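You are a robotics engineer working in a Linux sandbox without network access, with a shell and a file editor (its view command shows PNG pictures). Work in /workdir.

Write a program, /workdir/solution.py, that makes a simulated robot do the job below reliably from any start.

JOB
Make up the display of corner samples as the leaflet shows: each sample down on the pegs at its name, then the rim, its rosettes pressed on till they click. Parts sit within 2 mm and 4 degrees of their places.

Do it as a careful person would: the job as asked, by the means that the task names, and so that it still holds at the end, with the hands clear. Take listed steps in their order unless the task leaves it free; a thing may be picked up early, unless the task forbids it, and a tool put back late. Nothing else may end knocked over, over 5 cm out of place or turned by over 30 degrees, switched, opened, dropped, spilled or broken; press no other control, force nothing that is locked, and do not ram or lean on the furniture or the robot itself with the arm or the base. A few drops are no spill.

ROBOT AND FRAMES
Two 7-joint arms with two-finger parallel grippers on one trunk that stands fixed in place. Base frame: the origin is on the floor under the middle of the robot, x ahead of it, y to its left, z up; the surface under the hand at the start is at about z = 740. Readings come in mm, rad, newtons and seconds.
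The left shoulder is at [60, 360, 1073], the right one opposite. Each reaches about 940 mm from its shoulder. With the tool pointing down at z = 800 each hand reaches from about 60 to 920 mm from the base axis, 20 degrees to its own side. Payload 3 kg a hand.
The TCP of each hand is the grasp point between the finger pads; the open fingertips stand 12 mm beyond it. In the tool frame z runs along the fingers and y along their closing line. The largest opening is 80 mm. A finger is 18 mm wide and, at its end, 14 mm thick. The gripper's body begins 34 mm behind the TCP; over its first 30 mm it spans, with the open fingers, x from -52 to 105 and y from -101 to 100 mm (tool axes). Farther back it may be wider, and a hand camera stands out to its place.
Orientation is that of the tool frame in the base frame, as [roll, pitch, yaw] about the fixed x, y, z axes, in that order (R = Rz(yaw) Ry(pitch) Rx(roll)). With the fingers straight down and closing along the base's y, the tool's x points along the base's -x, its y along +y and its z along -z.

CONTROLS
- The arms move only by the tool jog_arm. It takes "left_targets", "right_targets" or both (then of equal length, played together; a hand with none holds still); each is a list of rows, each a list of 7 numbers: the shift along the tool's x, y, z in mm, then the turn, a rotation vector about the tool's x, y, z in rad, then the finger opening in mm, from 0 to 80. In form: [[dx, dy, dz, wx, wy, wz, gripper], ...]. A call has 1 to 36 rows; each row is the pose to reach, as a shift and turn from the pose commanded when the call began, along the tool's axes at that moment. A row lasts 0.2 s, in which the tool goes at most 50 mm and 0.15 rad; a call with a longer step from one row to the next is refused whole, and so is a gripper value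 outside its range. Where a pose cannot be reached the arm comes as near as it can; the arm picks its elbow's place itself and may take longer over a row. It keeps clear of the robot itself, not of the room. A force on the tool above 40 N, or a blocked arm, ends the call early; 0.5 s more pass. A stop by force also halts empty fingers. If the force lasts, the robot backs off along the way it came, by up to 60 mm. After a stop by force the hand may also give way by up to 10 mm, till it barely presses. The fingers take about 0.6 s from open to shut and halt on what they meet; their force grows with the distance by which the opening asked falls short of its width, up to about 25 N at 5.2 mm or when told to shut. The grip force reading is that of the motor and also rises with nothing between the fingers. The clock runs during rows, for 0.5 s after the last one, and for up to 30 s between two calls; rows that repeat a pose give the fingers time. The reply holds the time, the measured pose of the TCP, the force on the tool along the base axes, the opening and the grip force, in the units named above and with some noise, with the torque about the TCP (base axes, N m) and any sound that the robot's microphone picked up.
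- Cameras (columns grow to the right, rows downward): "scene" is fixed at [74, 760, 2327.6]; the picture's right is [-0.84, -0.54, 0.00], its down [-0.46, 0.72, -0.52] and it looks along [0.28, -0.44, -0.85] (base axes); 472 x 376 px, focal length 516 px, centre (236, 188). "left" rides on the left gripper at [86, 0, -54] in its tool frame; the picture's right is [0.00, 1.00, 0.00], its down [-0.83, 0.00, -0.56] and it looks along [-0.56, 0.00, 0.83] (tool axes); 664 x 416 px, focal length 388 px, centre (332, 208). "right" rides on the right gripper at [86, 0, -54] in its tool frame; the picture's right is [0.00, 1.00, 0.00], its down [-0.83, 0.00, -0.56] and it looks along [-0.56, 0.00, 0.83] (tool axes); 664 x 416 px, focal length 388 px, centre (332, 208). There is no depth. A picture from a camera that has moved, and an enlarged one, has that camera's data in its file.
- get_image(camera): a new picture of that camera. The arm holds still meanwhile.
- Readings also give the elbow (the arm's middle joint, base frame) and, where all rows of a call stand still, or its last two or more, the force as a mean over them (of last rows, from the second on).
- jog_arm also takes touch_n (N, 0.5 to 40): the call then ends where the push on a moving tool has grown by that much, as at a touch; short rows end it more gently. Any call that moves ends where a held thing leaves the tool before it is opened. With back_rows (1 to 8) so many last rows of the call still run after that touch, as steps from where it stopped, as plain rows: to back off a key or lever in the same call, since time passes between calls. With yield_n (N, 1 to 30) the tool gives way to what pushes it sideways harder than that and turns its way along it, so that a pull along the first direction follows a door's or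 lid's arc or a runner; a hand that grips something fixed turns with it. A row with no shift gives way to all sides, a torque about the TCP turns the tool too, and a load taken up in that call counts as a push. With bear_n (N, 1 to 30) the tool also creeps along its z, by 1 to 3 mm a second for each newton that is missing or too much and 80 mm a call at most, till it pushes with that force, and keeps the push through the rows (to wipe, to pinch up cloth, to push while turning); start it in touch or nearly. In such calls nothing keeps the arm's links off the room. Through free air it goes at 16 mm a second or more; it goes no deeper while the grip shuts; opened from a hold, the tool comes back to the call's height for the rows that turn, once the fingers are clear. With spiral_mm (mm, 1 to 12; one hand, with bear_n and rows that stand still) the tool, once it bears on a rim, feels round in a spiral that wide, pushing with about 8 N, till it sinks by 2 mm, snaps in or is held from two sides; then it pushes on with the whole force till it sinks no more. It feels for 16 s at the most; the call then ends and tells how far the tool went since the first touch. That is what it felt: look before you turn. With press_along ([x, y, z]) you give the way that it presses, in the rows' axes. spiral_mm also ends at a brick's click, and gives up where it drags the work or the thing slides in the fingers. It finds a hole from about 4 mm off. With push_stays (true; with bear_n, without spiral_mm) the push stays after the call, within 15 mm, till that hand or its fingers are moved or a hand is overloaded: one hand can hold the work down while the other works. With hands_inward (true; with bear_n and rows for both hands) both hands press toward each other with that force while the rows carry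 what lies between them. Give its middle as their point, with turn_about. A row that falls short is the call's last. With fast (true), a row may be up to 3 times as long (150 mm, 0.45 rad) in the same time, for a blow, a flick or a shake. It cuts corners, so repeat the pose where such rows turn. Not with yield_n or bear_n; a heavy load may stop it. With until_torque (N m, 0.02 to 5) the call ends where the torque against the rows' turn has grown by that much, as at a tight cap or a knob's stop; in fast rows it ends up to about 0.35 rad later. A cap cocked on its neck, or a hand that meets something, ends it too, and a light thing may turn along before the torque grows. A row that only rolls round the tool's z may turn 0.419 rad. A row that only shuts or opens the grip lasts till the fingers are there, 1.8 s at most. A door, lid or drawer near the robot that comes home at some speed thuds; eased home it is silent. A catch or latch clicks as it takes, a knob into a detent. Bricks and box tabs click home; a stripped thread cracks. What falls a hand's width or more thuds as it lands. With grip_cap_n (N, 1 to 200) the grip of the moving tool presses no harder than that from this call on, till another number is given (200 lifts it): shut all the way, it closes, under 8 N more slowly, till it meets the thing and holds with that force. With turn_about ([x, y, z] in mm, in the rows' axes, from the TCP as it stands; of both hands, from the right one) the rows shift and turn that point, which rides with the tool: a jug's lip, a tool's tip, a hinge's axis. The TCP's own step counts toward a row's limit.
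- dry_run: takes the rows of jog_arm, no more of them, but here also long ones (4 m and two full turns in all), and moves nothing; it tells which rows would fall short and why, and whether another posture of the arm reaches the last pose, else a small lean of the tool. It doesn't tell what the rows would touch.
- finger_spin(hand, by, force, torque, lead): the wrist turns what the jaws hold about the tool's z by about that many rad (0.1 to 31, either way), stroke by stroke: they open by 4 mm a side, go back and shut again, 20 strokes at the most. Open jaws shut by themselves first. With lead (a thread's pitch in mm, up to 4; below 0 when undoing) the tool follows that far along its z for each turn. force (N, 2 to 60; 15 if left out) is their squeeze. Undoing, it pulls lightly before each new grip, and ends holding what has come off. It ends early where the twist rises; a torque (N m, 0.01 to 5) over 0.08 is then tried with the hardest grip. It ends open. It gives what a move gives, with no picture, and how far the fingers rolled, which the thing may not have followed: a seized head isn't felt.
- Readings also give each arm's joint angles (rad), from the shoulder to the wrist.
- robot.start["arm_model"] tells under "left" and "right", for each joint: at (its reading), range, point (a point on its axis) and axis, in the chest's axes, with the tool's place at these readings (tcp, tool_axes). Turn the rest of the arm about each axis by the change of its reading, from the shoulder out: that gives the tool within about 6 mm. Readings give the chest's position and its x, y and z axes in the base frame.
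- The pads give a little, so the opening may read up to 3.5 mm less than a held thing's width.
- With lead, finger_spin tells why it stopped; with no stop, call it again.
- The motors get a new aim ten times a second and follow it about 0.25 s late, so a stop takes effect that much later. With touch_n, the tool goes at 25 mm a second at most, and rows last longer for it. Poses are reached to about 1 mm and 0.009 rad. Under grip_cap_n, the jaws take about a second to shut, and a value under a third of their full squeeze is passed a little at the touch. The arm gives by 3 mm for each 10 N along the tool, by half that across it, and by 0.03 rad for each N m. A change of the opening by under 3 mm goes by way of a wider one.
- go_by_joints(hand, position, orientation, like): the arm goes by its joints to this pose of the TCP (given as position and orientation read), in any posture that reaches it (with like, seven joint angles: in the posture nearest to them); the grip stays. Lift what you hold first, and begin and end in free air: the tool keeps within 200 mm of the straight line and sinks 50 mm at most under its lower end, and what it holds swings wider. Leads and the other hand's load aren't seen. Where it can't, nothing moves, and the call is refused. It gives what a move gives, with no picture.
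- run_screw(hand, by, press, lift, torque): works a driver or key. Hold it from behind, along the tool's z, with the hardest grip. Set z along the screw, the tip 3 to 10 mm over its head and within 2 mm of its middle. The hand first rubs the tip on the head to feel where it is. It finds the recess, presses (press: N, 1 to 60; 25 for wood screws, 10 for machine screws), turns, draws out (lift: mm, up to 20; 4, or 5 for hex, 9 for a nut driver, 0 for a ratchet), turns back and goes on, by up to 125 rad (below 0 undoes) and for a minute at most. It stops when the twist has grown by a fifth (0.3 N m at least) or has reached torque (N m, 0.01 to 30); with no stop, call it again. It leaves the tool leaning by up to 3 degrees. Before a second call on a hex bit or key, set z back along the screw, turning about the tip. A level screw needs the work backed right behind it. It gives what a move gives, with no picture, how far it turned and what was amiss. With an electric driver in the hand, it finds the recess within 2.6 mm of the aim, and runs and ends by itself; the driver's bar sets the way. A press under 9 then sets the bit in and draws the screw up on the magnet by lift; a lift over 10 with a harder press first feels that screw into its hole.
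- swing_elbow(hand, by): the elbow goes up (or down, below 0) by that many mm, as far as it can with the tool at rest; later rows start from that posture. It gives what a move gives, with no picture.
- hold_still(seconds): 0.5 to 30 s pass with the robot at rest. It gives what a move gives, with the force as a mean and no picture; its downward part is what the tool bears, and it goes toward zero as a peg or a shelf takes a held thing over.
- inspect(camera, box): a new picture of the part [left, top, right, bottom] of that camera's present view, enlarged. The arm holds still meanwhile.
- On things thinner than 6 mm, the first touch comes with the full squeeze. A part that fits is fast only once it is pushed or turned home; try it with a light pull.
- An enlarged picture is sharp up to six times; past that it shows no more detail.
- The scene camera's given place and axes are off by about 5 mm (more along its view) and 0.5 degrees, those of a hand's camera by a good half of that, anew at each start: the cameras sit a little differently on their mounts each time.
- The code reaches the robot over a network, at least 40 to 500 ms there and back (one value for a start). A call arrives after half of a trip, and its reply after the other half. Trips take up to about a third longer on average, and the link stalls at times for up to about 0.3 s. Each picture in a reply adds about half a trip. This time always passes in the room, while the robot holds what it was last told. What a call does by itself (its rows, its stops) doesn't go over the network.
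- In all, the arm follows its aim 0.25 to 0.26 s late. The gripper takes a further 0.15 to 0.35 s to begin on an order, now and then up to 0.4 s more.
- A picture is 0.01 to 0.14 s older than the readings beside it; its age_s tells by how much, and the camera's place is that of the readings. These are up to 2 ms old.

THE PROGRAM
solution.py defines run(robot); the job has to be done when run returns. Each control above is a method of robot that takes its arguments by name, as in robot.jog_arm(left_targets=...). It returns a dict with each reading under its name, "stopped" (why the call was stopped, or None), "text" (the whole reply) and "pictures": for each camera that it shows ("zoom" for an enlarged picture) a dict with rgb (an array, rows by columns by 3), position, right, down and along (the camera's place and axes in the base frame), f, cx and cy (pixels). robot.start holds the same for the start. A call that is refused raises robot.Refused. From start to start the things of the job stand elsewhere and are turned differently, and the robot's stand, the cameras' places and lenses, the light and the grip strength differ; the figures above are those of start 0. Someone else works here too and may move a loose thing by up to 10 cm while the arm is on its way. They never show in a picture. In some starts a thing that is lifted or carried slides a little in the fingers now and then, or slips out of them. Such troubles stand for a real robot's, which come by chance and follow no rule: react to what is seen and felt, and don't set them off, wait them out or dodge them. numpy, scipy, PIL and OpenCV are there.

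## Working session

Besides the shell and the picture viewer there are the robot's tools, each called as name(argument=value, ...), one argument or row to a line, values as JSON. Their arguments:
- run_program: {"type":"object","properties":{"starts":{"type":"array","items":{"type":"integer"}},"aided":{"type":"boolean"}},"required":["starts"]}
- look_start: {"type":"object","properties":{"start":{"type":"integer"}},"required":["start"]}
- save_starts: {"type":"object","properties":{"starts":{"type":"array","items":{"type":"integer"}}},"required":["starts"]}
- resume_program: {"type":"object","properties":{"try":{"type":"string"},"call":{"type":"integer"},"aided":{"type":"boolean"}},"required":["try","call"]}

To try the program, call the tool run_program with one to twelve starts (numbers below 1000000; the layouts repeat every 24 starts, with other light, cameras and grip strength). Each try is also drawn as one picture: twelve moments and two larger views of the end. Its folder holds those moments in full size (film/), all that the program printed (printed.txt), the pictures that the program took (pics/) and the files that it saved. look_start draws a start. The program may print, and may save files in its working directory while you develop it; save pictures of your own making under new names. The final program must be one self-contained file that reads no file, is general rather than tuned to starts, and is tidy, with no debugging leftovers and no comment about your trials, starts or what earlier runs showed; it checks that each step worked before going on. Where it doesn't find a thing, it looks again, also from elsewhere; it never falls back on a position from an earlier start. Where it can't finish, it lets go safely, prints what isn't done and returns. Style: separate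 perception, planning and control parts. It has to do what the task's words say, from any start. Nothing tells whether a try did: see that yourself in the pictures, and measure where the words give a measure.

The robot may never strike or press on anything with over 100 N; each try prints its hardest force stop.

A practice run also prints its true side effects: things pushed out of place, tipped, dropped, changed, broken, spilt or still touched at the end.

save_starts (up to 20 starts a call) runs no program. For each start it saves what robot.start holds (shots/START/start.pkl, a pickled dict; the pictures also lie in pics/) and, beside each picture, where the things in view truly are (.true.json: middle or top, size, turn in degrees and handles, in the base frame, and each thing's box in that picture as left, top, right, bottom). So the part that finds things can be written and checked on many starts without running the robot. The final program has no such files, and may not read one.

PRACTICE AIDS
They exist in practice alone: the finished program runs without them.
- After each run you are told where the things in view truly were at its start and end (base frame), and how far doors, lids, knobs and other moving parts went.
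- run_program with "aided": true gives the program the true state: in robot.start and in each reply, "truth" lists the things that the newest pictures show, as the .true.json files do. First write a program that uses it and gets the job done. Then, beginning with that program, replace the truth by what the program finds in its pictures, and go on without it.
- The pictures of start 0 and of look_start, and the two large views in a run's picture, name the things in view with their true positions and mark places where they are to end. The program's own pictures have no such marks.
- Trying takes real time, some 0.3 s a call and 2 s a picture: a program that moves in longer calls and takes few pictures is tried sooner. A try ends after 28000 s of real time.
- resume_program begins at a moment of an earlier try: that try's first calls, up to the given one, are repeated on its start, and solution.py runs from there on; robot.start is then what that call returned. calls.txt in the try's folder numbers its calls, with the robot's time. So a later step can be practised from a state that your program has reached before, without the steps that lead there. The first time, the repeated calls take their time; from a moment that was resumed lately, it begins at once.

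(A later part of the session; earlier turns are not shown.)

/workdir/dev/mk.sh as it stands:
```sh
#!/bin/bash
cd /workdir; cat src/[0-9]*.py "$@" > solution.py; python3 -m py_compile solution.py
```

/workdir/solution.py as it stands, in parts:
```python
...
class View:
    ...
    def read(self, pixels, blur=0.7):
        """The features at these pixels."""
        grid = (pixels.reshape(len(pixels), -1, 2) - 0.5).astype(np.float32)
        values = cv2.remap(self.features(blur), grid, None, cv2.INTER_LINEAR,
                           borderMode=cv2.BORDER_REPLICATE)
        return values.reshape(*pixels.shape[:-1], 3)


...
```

View /workdir/runs/050_start117/film.png

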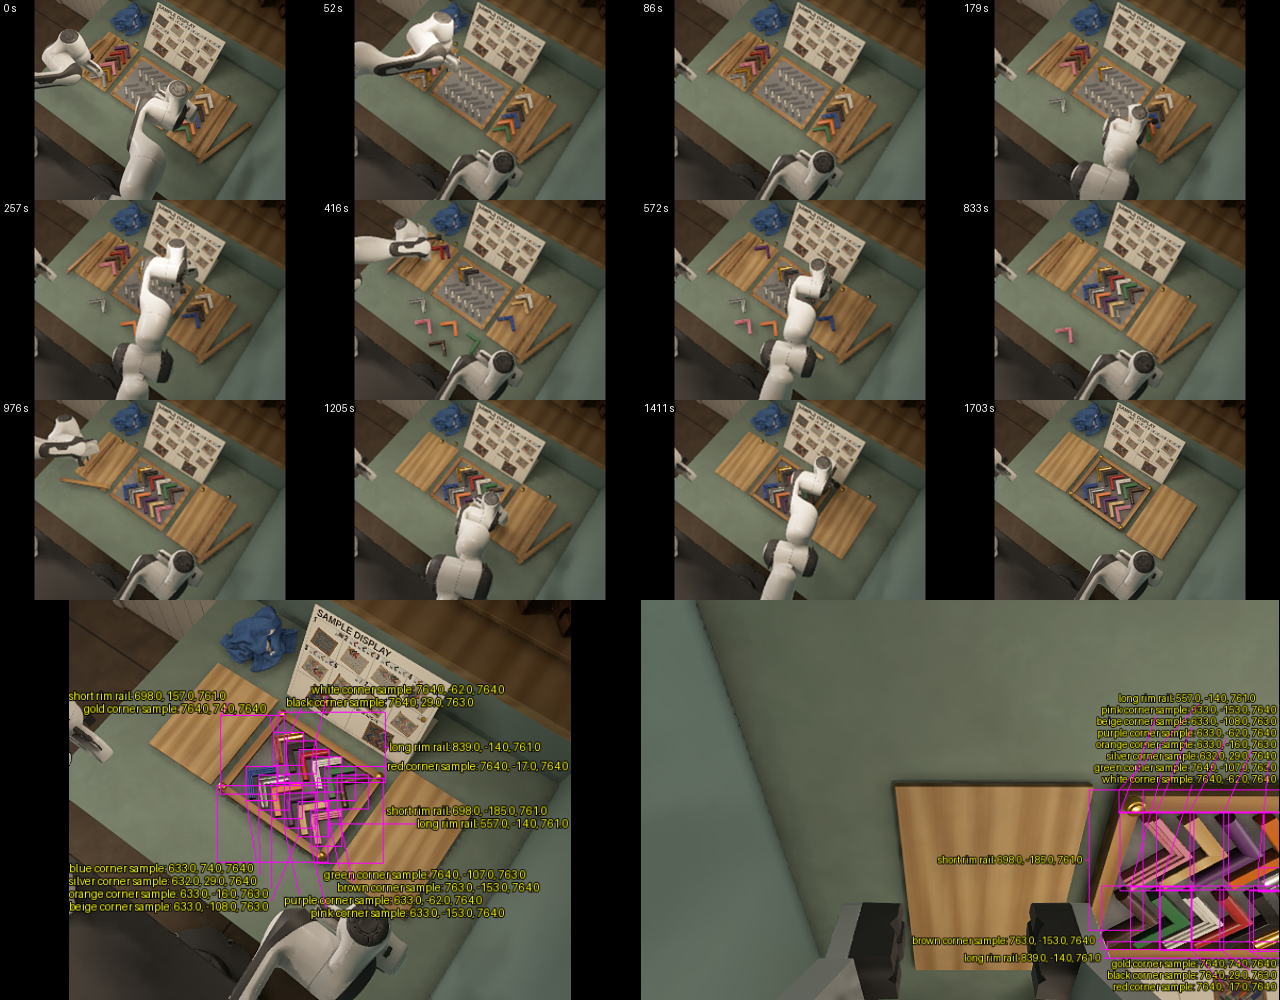

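```bash
cd /workdir; grep -n "def is_overturned" -A14 src/35_scene.py; grep -n "OVERTURNED" src/*.py; awk 'length>120{print FILENAME": "FNR}' src/*.py; dev/mk.sh; python3 - <<'E'
import ast,re,collections
s=open('/workdir/solution.py').read(); t=ast.parse(s)
names=set()
for n in ast.walk(t):
    if isinstance(n,(ast.FunctionDef,ast.ClassDef)): names.add(n.name)
for n in t.body:
    if isinstance(n,ast.Assign):
        for x in ast.walk(n):
            if isinstance(x,ast.Name) and isinstance(x.ctx,ast.Store): names.add(x.id)
    if isinstance(n,(ast.Import,ast.ImportFrom)):
        for a in n.names: names.add(a.asname or a.name)
for n in sorted(names):
    if len(re.findall(r'\b'+re.escape(n)+r'\b',s))<2: print('unused',n)
E
grep -n -i "start\b\|trial\|debug\|open(" solution.py | head -20; sed -n 1,30p src/00_head.py
```

```text
186:    def is_overturned(self, part, views):
187-        """Whether these views of its ends show a rail lying on its back."""
188-        if part.name not in OVERTURNED:
189-            return False
190-        hulls = self.hulls_round(part.name, part.pose, [part])
191-        upright, overturned = (fit_shape(shape, part.pose, views, [4, 4, 1, 0, 0, 0.01], hulls).quality
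192-                               for shape in (part.shape, OVERTURNED[part.name]))
193-        return overturned > upright + 0.05
194-
195-    def update(self, views, most_misfit=CLEAR):
196-        """Measures the loose parts in these views, forgets those that are gone, and seeks missing ones."""
197-        for part in self.known():
198-            if part.place is not None or part.pose is None:
199-                continue
200-            points = apply(part.pose, part.shape.skin)
src/10_kit.py:222:OVERTURNED = {kind: rail_shape(kind, overturned=True) for kind in RAIL_LENGTH}
src/35_scene.py:188:        if part.name not in OVERTURNED:
src/35_scene.py:192:                               for shape in (part.shape, OVERTURNED[part.name]))
561:    """The best of many trial moves, drawn ever closer round the best so far."""
565:        trials = best[rng.integers(len(best), size=count)] + rng.uniform(-1, 1, (count, 6)) * width
566:        trials = np.vstack([best, trials])
569:            index = np.rint(trials @ rate.T + EdgeScan.STEPS).astype(int)
572:        score = score * (1 - 0.01 * ((trials / spread) ** 2).sum(1))
573:        best, width = trials[np.argsort(-score)[:8]], width / 3
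748:    start = np.zeros(4 + 6 * len(cameras))
749:    rough = least_squares(residuals, start, x_scale="jac").x
828:    for kind, start, end, offset, weight in strokes:
829:        ends = np.array([(start, offset), (end, offset)])[:, ::-1 if kind == ALONG_Y else 1] @ turn.T
907:def rosette_fit(start, views, hulls, shift, play):
910:    if stuck_share(shape, start, hulls):
911:        starts = [start] + [pose(way) @ start for far in (3.5, 7) for way in circle(0, 0, 0, far, 8)]
912:        start = min(starts, key=lambda other: stuck_share(shape, other, hulls))
914:    fit = fit_shape(shape, start, views, spread, hulls, start @ pose(shape.middle) if play else None)
927:                start = pose(turn=way) @ pose(-shape.middle)
928:                rise = flat[2, 3] - middle[2] - apply(start, shape.points)[:, 2].min()
929:                fits.append(rosette_fit(pose(middle + rise * ray) @ start, views, hulls, 5, play))
953:    return max((fit_shape(shape, start, views, spread, hulls, start @ pose(shape.middle)) for start in starts),
991:    def fit_from(start, spread):
"""Makes up the display of corner samples: samples on their pegs, then the rim, then the rosettes.

The file has five parts: geometry, the kit's shapes, perception, planning and control.
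Lengths are in mm and angles in rad. A pose is a 4 x 4 matrix.
"""
from contextlib import suppress
from dataclasses import dataclass, field
from functools import cache
from itertools import accumulate, pairwise

import cv2
import numpy as np
from scipy.ndimage import binary_fill_holes, distance_transform_edt
from scipy.optimize import least_squares, linear_sum_assignment
from scipy.spatial import ConvexHull
from scipy.spatial.distance import cdist
from scipy.spatial.transform import Rotation

# ======================================================================================
# Geometry
# ======================================================================================

DEG = np.pi / 180
UP = np.array([0.0, 0.0, 1.0])


def unit(v):
    v = np.asarray(v, float)
    return v / np.maximum(np.linalg.norm(v, axis=-1, keepdims=True), 1e-12)
```

```bash
cd /workdir; sed -i 's/return overturned > upright + 0.05/return overturned > upright + 0.02/' src/35_scene.py; dev/mk.sh; cp solution.py /tmp/final_v3.py; rm -rf /tmp/src_bak8; cp -r src /tmp/src_bak8; wc solution.py
```

```text
  2730  16624 135904 solution.py
```

run_program(
  starts=[124,125,126,127,128,129,130,131,132,133,134,135],
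)

```text
start 124: the program ran to its end; ended at 1190 s after 651 calls; force stops 0; side effects: none; picture: runs/051_start124/film.png
truly, at the start (base frame, mm): gold corner sample middle [573.0, 264.0, 761.0], turned 135.0 degrees; black corner sample middle [679.0, -296.0, 760.0], turned 135.0 degrees; red corner sample middle [709.0, 264.0, 761.0], turned 135.0 degrees; white corner sample middle [925.0, -291.0, 750.0], turned 3.0 degrees; green corner sample middle [542.0, -296.0, 760.0], turned 135.0 degrees; brown corner sample middle [664.0, 264.0, 761.0], turned 135.0 degrees; blue corner sample middle [633.0, -296.0, 761.0], turned 135.0 degrees; silver corner sample middle [527.0, 264.0, 761.0], turned 135.0 degrees; orange corner sample middle [588.0, -296.0, 760.0], turned 135.0 degrees; purple corner sample middle [755.0, 264.0, 761.0], turned 135.0 degrees; beige corner sample middle [724.0, -296.0, 760.0], turned 135.0 degrees; pink corner sample middle [618.0, 264.0, 761.0], turned 135.0 degrees; short rim rail middle [665.0, 359.0, 758.0], turned 0.0 degrees; long rim rail middle [680.0, -391.0, 758.0], turned 0.0 degrees; short rim rail middle [675.0, 467.0, 753.0], turned -14.0 degrees; long rim rail middle [758.0, -509.0, 747.0], turned 20.0 degrees
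truly, at the end (base frame, mm): gold corner sample middle [719.0, 74.0, 764.0], turned -135.0 degrees; black corner sample middle [719.0, 30.0, 763.0], turned -135.0 degrees; red corner sample middle [718.0, -16.0, 764.0], turned -135.0 degrees; white corner sample middle [719.0, -62.0, 764.0], turned -135.0 degrees; green corner sample middle [719.0, -107.0, 763.0], turned -135.0 degrees; brown corner sample middle [719.0, -153.0, 764.0], turned -135.0 degrees; blue corner sample middle [588.0, 75.0, 764.0], turned -135.0 degrees; silver corner sample middle [588.0, 29.0, 764.0], turned -135.0 degrees; orange corner sample middle [588.0, -16.0, 763.0], turned -135.0 degrees; purple corner sample middle [588.0, -62.0, 764.0], turned -135.0 degrees; beige corner sample middle [588.0, -108.0, 763.0], turned -135.0 degrees; pink corner sample middle [587.0, -153.0, 764.0], turned -135.0 degrees; short rim rail middle [653.0, -185.0, 761.0], turned -180.0 degrees; long rim rail middle [512.0, -14.0, 761.0], turned 90.0 degrees; short rim rail middle [654.0, 157.0, 761.0], turned 0.0 degrees; long rim rail middle [795.0, -14.0, 761.0], turned -90.0 degrees
The display is made up.

start 125: the program ran to its end; ended at 1093 s after 399 calls; force stops 0; side effects: none; picture: runs/051_start125/film.png
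truly, at the start (base frame, mm): gold corner sample middle [577.0, 177.0, 761.0], turned 135.0 degrees; black corner sample middle [679.0, -396.0, 760.0], turned 135.0 degrees; red corner sample middle [713.0, 175.0, 761.0], turned 135.0 degrees; white corner sample middle [926.0, -408.0, 750.0], turned -36.0 degrees; green corner sample middle [542.0, -396.0, 760.0], turned 135.0 degrees; brown corner sample middle [668.0, 176.0, 761.0], turned 135.0 degrees; blue corner sample middle [633.0, -396.0, 761.0], turned 135.0 degrees; silver corner sample middle [531.0, 177.0, 761.0], turned 135.0 degrees; orange corner sample middle [588.0, -396.0, 760.0], turned 135.0 degrees; purple corner sample middle [759.0, 175.0, 761.0], turned 135.0 degrees; beige corner sample middle [724.0, -396.0, 760.0], turned 135.0 degrees; pink corner sample middle [622.0, 176.0, 761.0], turned 135.0 degrees; short rim rail middle [670.0, 271.0, 758.0], turned 0.0 degrees; long rim rail middle [680.0, -491.0, 758.0], turned 0.0 degrees; short rim rail middle [689.0, 374.0, 754.0], turned -26.0 degrees; long rim rail middle [606.0, -562.0, 757.0], turned -11.0 degrees
truly, at the end (base frame, mm): gold corner sample middle [719.0, -28.0, 764.0], turned -135.0 degrees; black corner sample middle [719.0, -74.0, 763.0], turned -135.0 degrees; red corner sample middle [720.0, -119.0, 764.0], turned -135.0 degrees; white corner sample middle [926.0, -408.0, 750.0], turned -36.0 degrees; green corner sample middle [410.0, -161.0, 749.0], turned 90.0 degrees; brown corner sample middle [580.0, 180.0, 761.0], turned 138.0 degrees; blue corner sample middle [411.0, -325.0, 750.0], turned -180.0 degrees; silver corner sample middle [405.0, 79.0, 750.0], turned 135.0 degrees; orange corner sample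 middle [359.0, -71.0, 749.0], turned 135.0 degrees; purple corner sample middle [759.0, 175.0, 761.0], turned 135.0 degrees; beige corner sample middle [724.0, -396.0, 760.0], turned 135.0 degrees; pink corner sample middle [299.0, 49.0, 750.0], turned 135.0 degrees; short rim rail middle [670.0, 271.0, 758.0], turned 0.0 degrees; long rim rail middle [680.0, -491.0, 758.0], turned 0.0 degrees; short rim rail middle [689.0, 374.0, 754.0], turned -26.0 degrees; long rim rail middle [606.0, -562.0, 757.0], turned -11.0 degrees
Setback: the walnut sample is not where it was.
Setback: the white sample is not where it was.
Stop: the white sample is not to be found.
Not done: the white sample, the green sample, the walnut sample, the blue sample, the silver sample, the orange sample, the plum sample, the pine sample, the pink sample, a short rail, a short rail, a long rail, a long rail, a rosette, a rosette, a rosette, a rosette.

start 126: the program ran to its end; ended at 1274 s after 676 calls; force stops 0; side effects: none; picture: runs/051_start126/film.png
truly, at the start (base frame, mm): gold corner sample middle [573.0, 214.0, 761.0], turned 135.0 degrees; black corner sample middle [676.0, -373.0, 760.0], turned 131.0 degrees; red corner sample middle [709.0, 214.0, 761.0], turned 135.0 degrees; white corner sample middle [767.0, -380.0, 761.0], turned 131.0 degrees; green corner sample middle [540.0, -363.0, 760.0], turned 131.0 degrees; brown corner sample middle [664.0, 214.0, 761.0], turned 135.0 degrees; blue corner sample middle [631.0, -370.0, 761.0], turned 131.0 degrees; silver corner sample middle [435.0, 195.0, 750.0], turned 111.0 degrees; orange corner sample middle [585.0, -366.0, 760.0], turned 131.0 degrees; purple corner sample middle [755.0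, 214.0, 761.0], turned 135.0 degrees; beige corner sample middle [721.0, -377.0, 760.0], turned 131.0 degrees; pink corner sample middle [618.0, 214.0, 761.0], turned 135.0 degrees; short rim rail middle [679.0, 404.0, 747.0], turned -4.0 degrees; long rim rail middle [670.0, -468.0, 758.0], turned -4.0 degrees; short rim rail middle [644.0, 330.0, 758.0], turned -3.0 degrees; long rim rail middle [725.0, -564.0, 747.0], turned -4.0 degrees
truly, at the end (base frame, mm): gold corner sample middle [719.0, 22.0, 764.0], turned -135.0 degrees; black corner sample middle [718.0, -23.0, 763.0], turned -135.0 degrees; red corner sample middle [718.0, -68.0, 764.0], turned -135.0 degrees; white corner sample middle [719.0, -114.0, 764.0], turned -135.0 degrees; green corner sample middle [718.0, -159.0, 763.0], turned -135.0 degrees; brown corner sample middle [718.0, -205.0, 764.0], turned -135.0 degrees; blue corner sample middle [588.0, 23.0, 764.0], turned -135.0 degrees; silver corner sample middle [588.0, -23.0, 764.0], turned -135.0 degrees; orange corner sample middle [588.0, -68.0, 763.0], turned -135.0 degrees; purple corner sample middle [588.0, -114.0, 764.0], turned -135.0 degrees; beige corner sample middle [588.0, -159.0, 763.0], turned -136.0 degrees; pink corner sample middle [587.0, -204.0, 764.0], turned -135.0 degrees; short rim rail middle [653.0, -237.0, 761.0], turned 180.0 degrees; long rim rail middle [512.0, -65.0, 761.0], turned 90.0 degrees; short rim rail middle [654.0, 105.0, 761.0], turned 0.0 degrees; long rim rail middle [795.0, -66.0, 761.0], turned -90.0 degrees
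Setback: a short rail is not where it was.
Setback: a short rail slipped out of the fingers.
The display is made up.

start 127: the program ran to its end; ended at 1341 s after 708 calls; force stops 0; side effects: none; picture: runs/051_start127/film.png
truly, at the start (base frame, mm): gold corner sample middle [579.0, 126.0, 761.0], turned 137.0 degrees; black corner sample middle [681.0, -462.0, 760.0], turned 139.0 degrees; red corner sample middle [716.0, 131.0, 761.0], turned 137.0 degrees; white corner sample middle [772.0, -455.0, 761.0], turned 139.0 degrees; green corner sample middle [545.0, -471.0, 760.0], turned 139.0 degrees; brown corner sample middle [670.0, 130.0, 761.0], turned 137.0 degrees; blue corner sample middle [635.0, -465.0, 761.0], turned 139.0 degrees; silver corner sample middle [534.0, 125.0, 761.0], turned 137.0 degrees; orange corner sample middle [590.0, -468.0, 760.0], turned 139.0 degrees; purple corner sample middle [761.0, 133.0, 761.0], turned 137.0 degrees; beige corner sample middle [726.0, -458.0, 760.0], turned 139.0 degrees; pink corner sample middle [625.0, 128.0, 761.0], turned 137.0 degrees; short rim rail middle [677.0, 340.0, 747.0], turned 173.0 degrees; long rim rail middle [689.0, -556.0, 758.0], turned 4.0 degrees; short rim rail middle [666.0, 272.0, 758.0], turned 2.0 degrees; long rim rail middle [593.0, -646.0, 755.0], turned 17.0 degrees
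truly, at the end (base frame, mm): gold corner sample middle [713.0, -74.0, 764.0], turned -135.0 degrees; black corner sample middle [714.0, -120.0, 763.0], turned -134.0 degrees; red corner sample middle [714.0, -165.0, 764.0], turned -135.0 degrees; white corner sample middle [714.0, -211.0, 764.0], turned -134.0 degrees; green corner sample middle [715.0, -256.0, 763.0], turned -135.0 degrees; brown corner sample middle [716.0, -302.0, 764.0], turned -134.0 degrees; blue corner sample middle [583.0, -76.0, 764.0], turned -134.0 degrees; silver corner sample middle [582.0, -121.0, 764.0], turned -135.0 degrees; orange corner sample middle [584.0, -167.0, 763.0], turned -134.0 degrees; purple corner sample middle [584.0, -212.0, 764.0], turned -134.0 degrees; beige corner sample middle [584.0, -258.0, 763.0], turned -134.0 degrees; pink corner sample middle [584.0, -303.0, 764.0], turned -134.0 degrees; short rim rail middle [647.0, 7.0, 761.0], turned -179.0 degrees; long rim rail middle [790.0, -162.0, 761.0], turned 91.0 degrees; short rim rail middle [651.0, -335.0, 761.0], turned -179.0 degrees; long rim rail middle [508.0, -165.0, 761.0], turned 91.0 degrees
The display is made up.

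start 128: the program ran to its end; ended at 881 s after 405 calls; force stops 0; side effects: none; picture: runs/051_start128/film.png
truly, at the start (base frame, mm): gold corner sample middle [570.0, 268.0, 761.0], turned 131.0 degrees; black corner sample middle [679.0, -346.0, 760.0], turned 135.0 degrees; red corner sample middle [706.0, 258.0, 761.0], turned 131.0 degrees; white corner sample middle [770.0, -346.0, 761.0], turned 135.0 degrees; green corner sample middle [543.0, -346.0, 760.0], turned 135.0 degrees; brown corner sample middle [661.0, 261.0, 761.0], turned 131.0 degrees; blue corner sample middle [634.0, -346.0, 761.0], turned 135.0 degrees; silver corner sample middle [525.0, 271.0, 761.0], turned 131.0 degrees; orange corner sample middle [588.0, -346.0, 760.0], turned 135.0 degrees; purple corner sample middle [752.0, 255.0, 761.0], turned 131.0 degrees; beige corner sample middle [725.0, -346.0, 760.0], turned 135.0 degrees; pink corner sample middle [616.0, 265.0, 761.0], turned 131.0 degrees; short rim rail middle [669.0, 356.0, 758.0], turned -4.0 degrees; long rim rail middle [680.0, -441.0, 758.0], turned 0.0 degrees; short rim rail middle [652.0, 454.0, 754.0], turned -22.0 degrees; long rim rail middle [742.0, -538.0, 747.0], turned -178.0 degrees
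truly, at the end (base frame, mm): gold corner sample middle [671.0, 15.0, 764.0], turned -126.0 degrees; black corner sample middle [678.0, -30.0, 763.0], turned -126.0 degrees; red corner sample middle [410.0, 294.0, 750.0], turned 180.0 degrees; white corner sample middle [769.0, -348.0, 761.0], turned 137.0 degrees; green corner sample middle [410.0, -142.0, 749.0], turned 89.0 degrees; brown corner sample middle [524.0, 60.0, 764.0], turned 62.0 degrees; blue corner sample middle [411.0, -320.0, 750.0], turned -180.0 degrees; silver corner sample middle [419.0, 159.0, 750.0], turned 135.0 degrees; orange corner sample middle [395.0, -6.0, 749.0], turned 130.0 degrees; purple corner sample middle [752.0, 255.0, 761.0], turned 131.0 degrees; beige corner sample middle [723.0, -349.0, 760.0], turned 137.0 degrees; pink corner sample middle [284.0, 39.0, 750.0], turned 135.0 degrees; short rim rail middle [669.0, 356.0, 758.0], turned -4.0 degrees; long rim rail middle [681.0, -445.0, 758.0], turned 1.0 degrees; short rim rail middle [652.0, 454.0, 754.0], turned -22.0 degrees; long rim rail middle [742.0, -538.0, 747.0], turned -178.0 degrees
Setback: the walnut sample slipped out of the fingers.
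Setback: the red sample sits askew in the fingers.
Setback: the red sample sits askew in the fingers.
Setback: the red sample is not where it was.
Setback: the red sample sits askew in the fingers.
Setback: the red sample is not where it was.
Setback: the red sample is not where it was.
Setback: the red sample has slid in the fingers.
Setback: the red sample sits askew in the fingers.
Setback: the red sample sits askew in the fingers.
Stop: the red sample could not be seated.
Not done: the red sample, the white sample, the green sample, the walnut sample, the blue sample, the silver sample, the orange sample, the plum sample, the pine sample, the pink sample, a short rail, a short rail, a long rail, a long rail, a rosette, a rosette, a rosette, a rosette.

start 129: the program ran to its end; ended at 1339 s after 709 calls; force stops 0; side effects: none; picture: runs/051_start129/film.png
truly, at the start (base frame, mm): gold corner sample middle [567.0, 226.0, 761.0], turned 133.0 degrees; black corner sample middle [679.0, -346.0, 760.0], turned 135.0 degrees; red corner sample middle [704.0, 222.0, 761.0], turned 133.0 degrees; white corner sample middle [770.0, -346.0, 761.0], turned 135.0 degrees; green corner sample middle [543.0, -346.0, 760.0], turned 135.0 degrees; brown corner sample middle [658.0, 223.0, 761.0], turned 133.0 degrees; blue corner sample middle [634.0, -346.0, 761.0], turned 135.0 degrees; silver corner sample middle [522.0, 228.0, 761.0], turned 133.0 degrees; orange corner sample middle [588.0, -346.0, 760.0], turned 135.0 degrees; purple corner sample middle [749.0, 220.0, 761.0], turned 133.0 degrees; beige corner sample middle [725.0, -346.0, 760.0], turned 135.0 degrees; pink corner sample middle [613.0, 225.0, 761.0], turned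 133.0 degrees; short rim rail middle [662.0, 318.0, 758.0], turned -2.0 degrees; long rim rail middle [680.0, -441.0, 758.0], turned 0.0 degrees; short rim rail middle [664.0, 366.0, 758.0], turned -2.0 degrees; long rim rail middle [669.0, -567.0, 747.0], turned -6.0 degrees
truly, at the end (base frame, mm): gold corner sample middle [713.0, 26.0, 764.0], turned -136.0 degrees; black corner sample middle [713.0, -19.0, 763.0], turned -136.0 degrees; red corner sample middle [712.0, -64.0, 764.0], turned -136.0 degrees; white corner sample middle [712.0, -110.0, 764.0], turned -136.0 degrees; green corner sample middle [711.0, -155.0, 763.0], turned -136.0 degrees; brown corner sample middle [711.0, -201.0, 764.0], turned -136.0 degrees; blue corner sample middle [582.0, 28.0, 764.0], turned -136.0 degrees; silver corner sample middle [582.0, -17.0, 764.0], turned -136.0 degrees; orange corner sample middle [581.0, -63.0, 763.0], turned -136.0 degrees; purple corner sample middle [581.0, -108.0, 764.0], turned -135.0 degrees; beige corner sample middle [580.0, -154.0, 763.0], turned -136.0 degrees; pink corner sample middle [580.0, -200.0, 764.0], turned -136.0 degrees; short rim rail middle [648.0, 109.0, 761.0], turned 179.0 degrees; long rim rail middle [506.0, -60.0, 761.0], turned 89.0 degrees; short rim rail middle [645.0, -233.0, 761.0], turned 179.0 degrees; long rim rail middle [788.0, -63.0, 761.0], turned 89.0 degrees
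Setback: the pink sample is not where it was.
The display is made up.

start 130: the program ran to its end; ended at 1207 s after 653 calls; force stops 0; side effects: none; picture: runs/051_start130/film.png
truly, at the start (base frame, mm): gold corner sample middle [568.0, 171.0, 761.0], turned 131.0 degrees; black corner sample middle [678.0, -406.0, 760.0], turned 134.0 degrees; red corner sample middle [705.0, 162.0, 761.0], turned 131.0 degrees; white corner sample middle [769.0, -408.0, 761.0], turned 134.0 degrees; green corner sample middle [542.0, -404.0, 760.0], turned 134.0 degrees; brown corner sample middle [659.0, 165.0, 761.0], turned 131.0 degrees; blue corner sample middle [633.0, -406.0, 761.0], turned 134.0 degrees; silver corner sample middle [523.0, 174.0, 761.0], turned 131.0 degrees; orange corner sample middle [587.0, -405.0, 760.0], turned 134.0 degrees; purple corner sample middle [750.0, 158.0, 761.0], turned 131.0 degrees; beige corner sample middle [724.0, -407.0, 760.0], turned 134.0 degrees; pink corner sample middle [614.0, 168.0, 761.0], turned 131.0 degrees; short rim rail middle [684.0, 392.0, 747.0], turned 174.0 degrees; long rim rail middle [661.0, -502.0, 758.0], turned -179.0 degrees; short rim rail middle [670.0, 307.0, 758.0], turned -4.0 degrees; long rim rail middle [591.0, -585.0, 754.0], turned 169.0 degrees
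truly, at the end (base frame, mm): gold corner sample middle [721.0, -27.0, 764.0], turned -135.0 degrees; black corner sample middle [720.0, -72.0, 763.0], turned -135.0 degrees; red corner sample middle [720.0, -118.0, 764.0], turned -135.0 degrees; white corner sample middle [720.0, -164.0, 764.0], turned -135.0 degrees; green corner sample middle [720.0, -210.0, 763.0], turned -135.0 degrees; brown corner sample middle [720.0, -255.0, 764.0], turned -136.0 degrees; blue corner sample middle [589.0, -27.0, 764.0], turned -135.0 degrees; silver corner sample middle [589.0, -73.0, 764.0], turned -135.0 degrees; orange corner sample middle [590.0, -118.0, 763.0], turned -135.0 degrees; purple corner sample middle [589.0, -163.0, 764.0], turned -135.0 degrees; beige corner sample middle [589.0, -209.0, 763.0], turned -135.0 degrees; pink corner sample middle [589.0, -255.0, 764.0], turned -135.0 degrees; short rim rail middle [655.0, 55.0, 761.0], turned 180.0 degrees; long rim rail middle [513.0, -115.0, 761.0], turned -90.0 degrees; short rim rail middle [654.0, -287.0, 761.0], turned 180.0 degrees; long rim rail middle [796.0, -116.0, 761.0], turned -90.0 degrees
Setback: the orange sample is not where it was.
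The display is made up.

start 131: the program did not end by itself; ended at 84 s after 56 calls; force stops 0; side effects: none; picture: runs/051_start131/film.png
truly, at the start (base frame, mm): gold corner sample middle [569.0, 214.0, 761.0], turned 132.0 degrees; black corner sample middle [679.0, -346.0, 760.0], turned 135.0 degrees; red corner sample middle [706.0, 207.0, 761.0], turned 132.0 degrees; white corner sample middle [770.0, -346.0, 761.0], turned 135.0 degrees; green corner sample middle [542.0, -346.0, 760.0], turned 135.0 degrees; brown corner sample middle [660.0, 210.0, 761.0], turned 132.0 degrees; blue corner sample middle [633.0, -346.0, 761.0], turned 135.0 degrees; silver corner sample middle [524.0, 217.0, 761.0], turned 132.0 degrees; orange corner sample middle [588.0, -346.0, 760.0], turned 135.0 degrees; purple corner sample middle [751.0, 205.0, 761.0], turned 132.0 degrees; beige corner sample middle [724.0, -346.0, 760.0], turned 135.0 degrees; pink corner sample middle [615.0, 212.0, 761.0], turned 132.0 degrees; short rim rail middle [666.0, 304.0, 758.0], turned -3.0 degrees; long rim rail middle [680.0, -441.0, 758.0], turned 0.0 degrees; short rim rail middle [669.0, 352.0, 758.0], turned -3.0 degrees; long rim rail middle [643.0, -565.0, 747.0], turned 164.0 degrees
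truly, at the end (base frame, mm): gold corner sample middle [569.0, 214.0, 761.0], turned 132.0 degrees; black corner sample middle [679.0, -346.0, 760.0], turned 135.0 degrees; red corner sample middle [706.0, 207.0, 761.0], turned 132.0 degrees; white corner sample middle [770.0, -346.0, 761.0], turned 135.0 degrees; green corner sample middle [542.0, -346.0, 760.0], turned 135.0 degrees; brown corner sample middle [660.0, 210.0, 761.0], turned 132.0 degrees; blue corner sample middle [633.0, -346.0, 761.0], turned 135.0 degrees; silver corner sample middle [524.0, 217.0, 761.0], turned 132.0 degrees; orange corner sample middle [588.0, -346.0, 760.0], turned 135.0 degrees; purple corner sample middle [751.0, 205.0, 761.0], turned 132.0 degrees; beige corner sample middle [724.0, -346.0, 760.0], turned 135.0 degrees; pink corner sample middle [615.0, 212.0, 761.0], turned 132.0 degrees; short rim rail middle [666.0, 304.0, 758.0], turned -3.0 degrees; long rim rail middle [680.0, -441.0, 758.0], turned 0.0 degrees; short rim rail middle [669.0, 352.0, 758.0], turned -3.0 degrees; long rim rail middle [643.0, -565.0, 747.0], turned 164.0 degrees

start 132: the program ran to its end; ended at 1341 s after 685 calls; force stops 0; side effects: none; picture: runs/051_start132/film.png
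truly, at the start (base frame, mm): gold corner sample middle [565.0, 190.0, 761.0], turned 133.0 degrees; black corner sample middle [679.0, -396.0, 760.0], turned 135.0 degrees; red corner sample middle [702.0, 186.0, 761.0], turned 133.0 degrees; white corner sample middle [770.0, -396.0, 761.0], turned 135.0 degrees; green corner sample middle [542.0, -396.0, 760.0], turned 135.0 degrees; brown corner sample middle [656.0, 188.0, 761.0], turned 133.0 degrees; blue corner sample middle [633.0, -396.0, 761.0], turned 135.0 degrees; silver corner sample middle [520.0, 192.0, 761.0], turned 133.0 degrees; orange corner sample middle [588.0, -396.0, 760.0], turned 135.0 degrees; purple corner sample middle [747.0, 185.0, 761.0], turned 133.0 degrees; beige corner sample middle [724.0, -396.0, 760.0], turned 135.0 degrees; pink corner sample middle [611.0, 189.0, 761.0], turned 133.0 degrees; short rim rail middle [660.0, 283.0, 758.0], turned -2.0 degrees; long rim rail middle [680.0, -491.0, 758.0], turned 0.0 degrees; short rim rail middle [670.0, 369.0, 755.0], turned 12.0 degrees; long rim rail middle [680.0, -539.0, 758.0], turned 0.0 degrees
truly, at the end (base frame, mm): gold corner sample middle [716.0, -34.0, 764.0], turned -136.0 degrees; black corner sample middle [715.0, -79.0, 763.0], turned -136.0 degrees; red corner sample middle [714.0, -125.0, 764.0], turned -136.0 degrees; white corner sample middle [712.0, -171.0, 764.0], turned -137.0 degrees; green corner sample middle [712.0, -216.0, 763.0], turned -136.0 degrees; brown corner sample middle [711.0, -261.0, 764.0], turned -136.0 degrees; blue corner sample middle [586.0, -31.0, 764.0], turned -136.0 degrees; silver corner sample middle [584.0, -77.0, 764.0], turned -136.0 degrees; orange corner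 sample middle [583.0, -122.0, 763.0], turned -136.0 degrees; purple corner sample middle [582.0, -167.0, 764.0], turned -136.0 degrees; beige corner sample middle [580.0, -213.0, 763.0], turned -136.0 degrees; pink corner sample middle [579.0, -259.0, 764.0], turned -137.0 degrees; short rim rail middle [644.0, -292.0, 761.0], turned 179.0 degrees; long rim rail middle [789.0, -125.0, 761.0], turned 89.0 degrees; short rim rail middle [652.0, 50.0, 761.0], turned -1.0 degrees; long rim rail middle [507.0, -118.0, 761.0], turned 89.0 degrees
The display is made up.

start 133: the program ran to its end; ended at 1173 s after 636 calls; force stops 0; side effects: none; picture: runs/051_start133/film.png
truly, at the start (base frame, mm): gold corner sample middle [573.0, 264.0, 761.0], turned 135.0 degrees; black corner sample middle [679.0, -296.0, 760.0], turned 135.0 degrees; red corner sample middle [709.0, 264.0, 761.0], turned 135.0 degrees; white corner sample middle [770.0, -296.0, 761.0], turned 135.0 degrees; green corner sample middle [542.0, -296.0, 760.0], turned 135.0 degrees; brown corner sample middle [664.0, 264.0, 761.0], turned 135.0 degrees; blue corner sample middle [633.0, -296.0, 761.0], turned 135.0 degrees; silver corner sample middle [527.0, 264.0, 761.0], turned 135.0 degrees; orange corner sample middle [588.0, -296.0, 760.0], turned 135.0 degrees; purple corner sample middle [755.0, 264.0, 761.0], turned 135.0 degrees; beige corner sample middle [724.0, -296.0, 760.0], turned 135.0 degrees; pink corner sample middle [618.0, 264.0, 761.0], turned 135.0 degrees; short rim rail middle [665.0, 359.0, 758.0], turned 0.0 degrees; long rim rail middle [680.0, -391.0, 758.0], turned 0.0 degrees; short rim rail middle [683.0, 478.0, 747.0], turned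 12.0 degrees; long rim rail middle [682.0, -533.0, 747.0], turned -6.0 degrees
truly, at the end (base frame, mm): gold corner sample middle [717.0, 72.0, 764.0], turned -135.0 degrees; black corner sample middle [717.0, 27.0, 763.0], turned -135.0 degrees; red corner sample middle [716.0, -19.0, 764.0], turned -135.0 degrees; white corner sample middle [716.0, -64.0, 764.0], turned -135.0 degrees; green corner sample middle [715.0, -110.0, 763.0], turned -136.0 degrees; brown corner sample middle [716.0, -155.0, 764.0], turned -135.0 degrees; blue corner sample middle [586.0, 73.0, 764.0], turned -136.0 degrees; silver corner sample middle [586.0, 28.0, 764.0], turned -136.0 degrees; orange corner sample middle [586.0, -18.0, 763.0], turned -135.0 degrees; purple corner sample middle [585.0, -63.0, 764.0], turned -135.0 degrees; beige corner sample middle [585.0, -109.0, 763.0], turned -135.0 degrees; pink corner sample middle [584.0, -154.0, 764.0], turned -135.0 degrees; short rim rail middle [649.0, -187.0, 761.0], turned 0.0 degrees; long rim rail middle [510.0, -15.0, 761.0], turned 90.0 degrees; short rim rail middle [652.0, 155.0, 761.0], turned 0.0 degrees; long rim rail middle [792.0, -17.0, 761.0], turned -90.0 degrees
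The display is made up.

start 134: the program ran to its end; ended at 1427 s after 684 calls; force stops 0; side effects: none; picture: runs/051_start134/film.png
truly, at the start (base frame, mm): gold corner sample middle [577.0, 211.0, 761.0], turned 141.0 degrees; black corner sample middle [681.0, -358.0, 760.0], turned 138.0 degrees; red corner sample middle [713.0, 226.0, 761.0], turned 141.0 degrees; white corner sample middle [772.0, -352.0, 761.0], turned 138.0 degrees; green corner sample middle [545.0, -366.0, 760.0], turned 138.0 degrees; brown corner sample middle [667.0, 221.0, 761.0], turned 141.0 degrees; blue corner sample middle [635.0, -360.0, 761.0], turned 138.0 degrees; silver corner sample middle [532.0, 206.0, 761.0], turned 141.0 degrees; orange corner sample middle [590.0, -363.0, 760.0], turned 138.0 degrees; purple corner sample middle [758.0, 231.0, 761.0], turned 141.0 degrees; beige corner sample middle [726.0, -355.0, 760.0], turned 138.0 degrees; pink corner sample middle [622.0, 216.0, 761.0], turned 141.0 degrees; short rim rail middle [658.0, 315.0, 758.0], turned 6.0 degrees; long rim rail middle [688.0, -453.0, 758.0], turned 3.0 degrees; short rim rail middle [678.0, 438.0, 753.0], turned 159.0 degrees; long rim rail middle [690.0, -501.0, 758.0], turned 3.0 degrees
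truly, at the end (base frame, mm): gold corner sample middle [716.0, 21.0, 764.0], turned -136.0 degrees; black corner sample middle [716.0, -24.0, 763.0], turned -136.0 degrees; red corner sample middle [715.0, -69.0, 764.0], turned -136.0 degrees; white corner sample middle [715.0, -115.0, 764.0], turned -136.0 degrees; green corner sample middle [714.0, -161.0, 763.0], turned -136.0 degrees; brown corner sample middle [713.0, -206.0, 764.0], turned -136.0 degrees; blue corner sample middle [585.0, 23.0, 764.0], turned -136.0 degrees; silver corner sample middle [585.0, -22.0, 764.0], turned -136.0 degrees; orange corner sample middle [584.0, -68.0, 763.0], turned -136.0 degrees; purple corner sample middle [583.0, -114.0, 764.0], turned -136.0 degrees; beige corner sample middle [583.0, -159.0, 763.0], turned -136.0 degrees; pink corner sample middle [582.0, -204.0, 764.0], turned -136.0 degrees; short rim rail middle [652.0, 104.0, 761.0], turned -1.0 degrees; long rim rail middle [791.0, -68.0, 761.0], turned 89.0 degrees; short rim rail middle [647.0, -238.0, 761.0], turned -1.0 degrees; long rim rail middle [508.0, -64.0, 761.0], turned 89.0 degrees
Setback: the pink sample slipped out of the fingers.
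Setback: a short rail slipped out of the fingers.
The display is made up.

start 135: the program ran to its end; ended at 1249 s after 667 calls; force stops 0; side effects: none; picture: runs/051_start135/film.png
truly, at the start (base frame, mm): gold corner sample middle [570.0, 222.0, 761.0], turned 134.0 degrees; black corner sample middle [679.0, -346.0, 760.0], turned 135.0 degrees; red corner sample middle [707.0, 219.0, 761.0], turned 134.0 degrees; white corner sample middle [770.0, -346.0, 761.0], turned 135.0 degrees; green corner sample middle [543.0, -346.0, 760.0], turned 135.0 degrees; brown corner sample middle [661.0, 220.0, 761.0], turned 134.0 degrees; blue corner sample middle [634.0, -346.0, 761.0], turned 135.0 degrees; silver corner sample middle [525.0, 223.0, 761.0], turned 134.0 degrees; orange corner sample middle [588.0, -346.0, 760.0], turned 135.0 degrees; purple corner sample middle [752.0, 218.0, 761.0], turned 134.0 degrees; beige corner sample middle [725.0, -346.0, 760.0], turned 135.0 degrees; pink corner sample middle [616.0, 221.0, 761.0], turned 134.0 degrees; short rim rail middle [664.0, 315.0, 758.0], turned -1.0 degrees; long rim rail middle [680.0, -441.0, 758.0], turned 0.0 degrees; short rim rail middle [700.0, 429.0, 754.0], turned -32.0 degrees; long rim rail middle [680.0, -489.0, 758.0], turned 0.0 degrees
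truly, at the end (base frame, mm): gold corner sample middle [720.0, 23.0, 764.0], turned -135.0 degrees; black corner sample middle [720.0, -23.0, 763.0], turned -135.0 degrees; red corner sample middle [720.0, -68.0, 764.0], turned -135.0 degrees; white corner sample middle [720.0, -114.0, 764.0], turned -135.0 degrees; green corner sample middle [720.0, -159.0, 763.0], turned -135.0 degrees; brown corner sample middle [720.0, -205.0, 764.0], turned -135.0 degrees; blue corner sample middle [589.0, 22.0, 764.0], turned -135.0 degrees; silver corner sample middle [590.0, -23.0, 764.0], turned -135.0 degrees; orange corner sample middle [589.0, -68.0, 763.0], turned -135.0 degrees; purple corner sample middle [589.0, -114.0, 764.0], turned -135.0 degrees; beige corner sample middle [590.0, -159.0, 763.0], turned -135.0 degrees; pink corner sample middle [590.0, -205.0, 764.0], turned -135.0 degrees; short rim rail middle [655.0, -237.0, 761.0], turned 180.0 degrees; long rim rail middle [796.0, -66.0, 761.0], turned 90.0 degrees; short rim rail middle [655.0, 105.0, 761.0], turned 0.0 degrees; long rim rail middle [514.0, -66.0, 761.0], turned 90.0 degrees
Setback: the blue sample is not where it was.
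Setback: the pink sample slipped out of the fingers.
The display is made up.
```

```bash
cd /workdir; ls runs/051_start131; cat runs/051_start131/printed.txt | tail -20; tail -5 runs/051_start131/calls.txt | cut -c1-250; free -m; ls runs/051_start131/pics | tail -4; cat dev/t_p.py; cat dev/scene_of.py; cat dev/t_r119.py
```

```text
calls.txt
film
film.png
pics
printed.txt
solution.py
52 76.1 s get_image
53 78.5 s go_by_joints
54 79.8 s hold_still
55 80.0 s get_image
56 83.7 s go_by_joints
               total        used        free      shared  buff/cache   available
Mem:            3984         375        3601          13         248        3609
Swap:              0           0           0
064_left.json
064_left.png
067_left.json
067_left.png
import sys,glob,cv2,numpy as np
from PIL import Image
ims=[]
for k in sys.argv[2:]:
    f=[f for f in glob.glob(f'/workdir/runs/{sys.argv[1]}/pics/*.png') if int(f.split('/')[-1].split('_')[0])==int(k)][0]
    im=cv2.resize(np.array(Image.open(f).convert('RGB')),(498,312),interpolation=cv2.INTER_AREA)[::-1,::-1].copy(); cv2.putText(im,k,(5,20),0,.6,(255,255,0),2); ims.append(im)
while len(ims)%3: ims.append(ims[0]*0)
Image.fromarray(np.vstack([np.hstack(ims[i:i+3]) for i in range(0,len(ims),3)])).save('/workdir/view/m.png')
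from lib import *
RUN={1:'019_start1',3:'019_start3',8:'019_start8',9:'022_start9',10:'022_start10',11:'022_start11',12:'022_start12',13:'023_start13',14:'023_start14',15:'023_start15',17:'023_start17',23:'023_start23'}
def states(r): return pickle.load(open(f'/workdir/runs/{r}/states.pkl','rb'))
def scene_of(r):
    V=views(r); st=states(r); b=st[min(st)]['board']; W=[V[i] for i in (1,5,6,7,8,12,13,14)]
    sc=Scene(b); sc.find_surroundings(W); sc.update(W,FAINT); return sc
def scene_at(r,n,base=None):
    st=states(r); k=max(k for k in st if k<=n); s=st[k]
    sc=base or scene_of(r); sc.board=s['board']
    for p,(_,w,pl) in zip(sc.parts,s['parts']): p.pose,p.place=w,pl
    sc.floor=cv2.imdecode(s['floor'],-1).astype(np.float32); sc.floor[sc.floor>=2000]=np.inf; sc.read_floor([]); return sc
if __name__=='__main__':
  for s in map(int,sys.argv[1:]):
    sc=scene_of(RUN[s]); pickle.dump(sc,open(f'/tmp/sc{s}.pkl','wb')); print(s,[p.name for p in sc.missing()],flush=True)
from lib import *
from scene_of import *
def scene_from(r,n=10**9):
    st=states(r); s=st[max(k for k in st if k<=n)]
    sc=Scene(s['low']); sc.board=s['board']; sc.leaflet=s['leaflet']; sc.table_colour=s['colour']
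    for p,(_,w,pl) in zip(sc.parts,s['parts']): p.pose,p.place=w,pl
    sc.floor=cv2.imdecode(s['floor'],-1).astype(np.float32); sc.floor[sc.floor>=2000]=np.inf; sc.read_floor([])
    sc.fixed=cv2.imdecode(s['fixed'],-1).astype(np.float32)/10; return sc
if __name__=='__main__':
    r='049_start119'; V=views(r); sc=scene_from(r); p=apply(sc.board,(135,-195,-4)); ims=[]
    for v in V[:10]:
        c=v.project(p); x,y=np.clip(c-(60,45),0,v.size-(120,90)).astype(int)
        im=cv2.resize(np.uint8(v.rgb[y:y+90,x:x+120]),None,fx=2.5,fy=2.5,interpolation=cv2.INTER_CUBIC)[::-1,::-1].copy(); cv2.putText(im,str(v.n),(5,20),0,.6,(255,255,0),2); ims.append(im)
    save(np.vstack([np.hstack(ims[:5]),np.hstack(ims[5:])]))
    for v in V:
        print(v.n,[(round(float(s),2),apply(inverse(sc.board),w[:3,3])[:2].round().tolist()) for s,_,w in rosette_hints(v,sc.table+18)])
```

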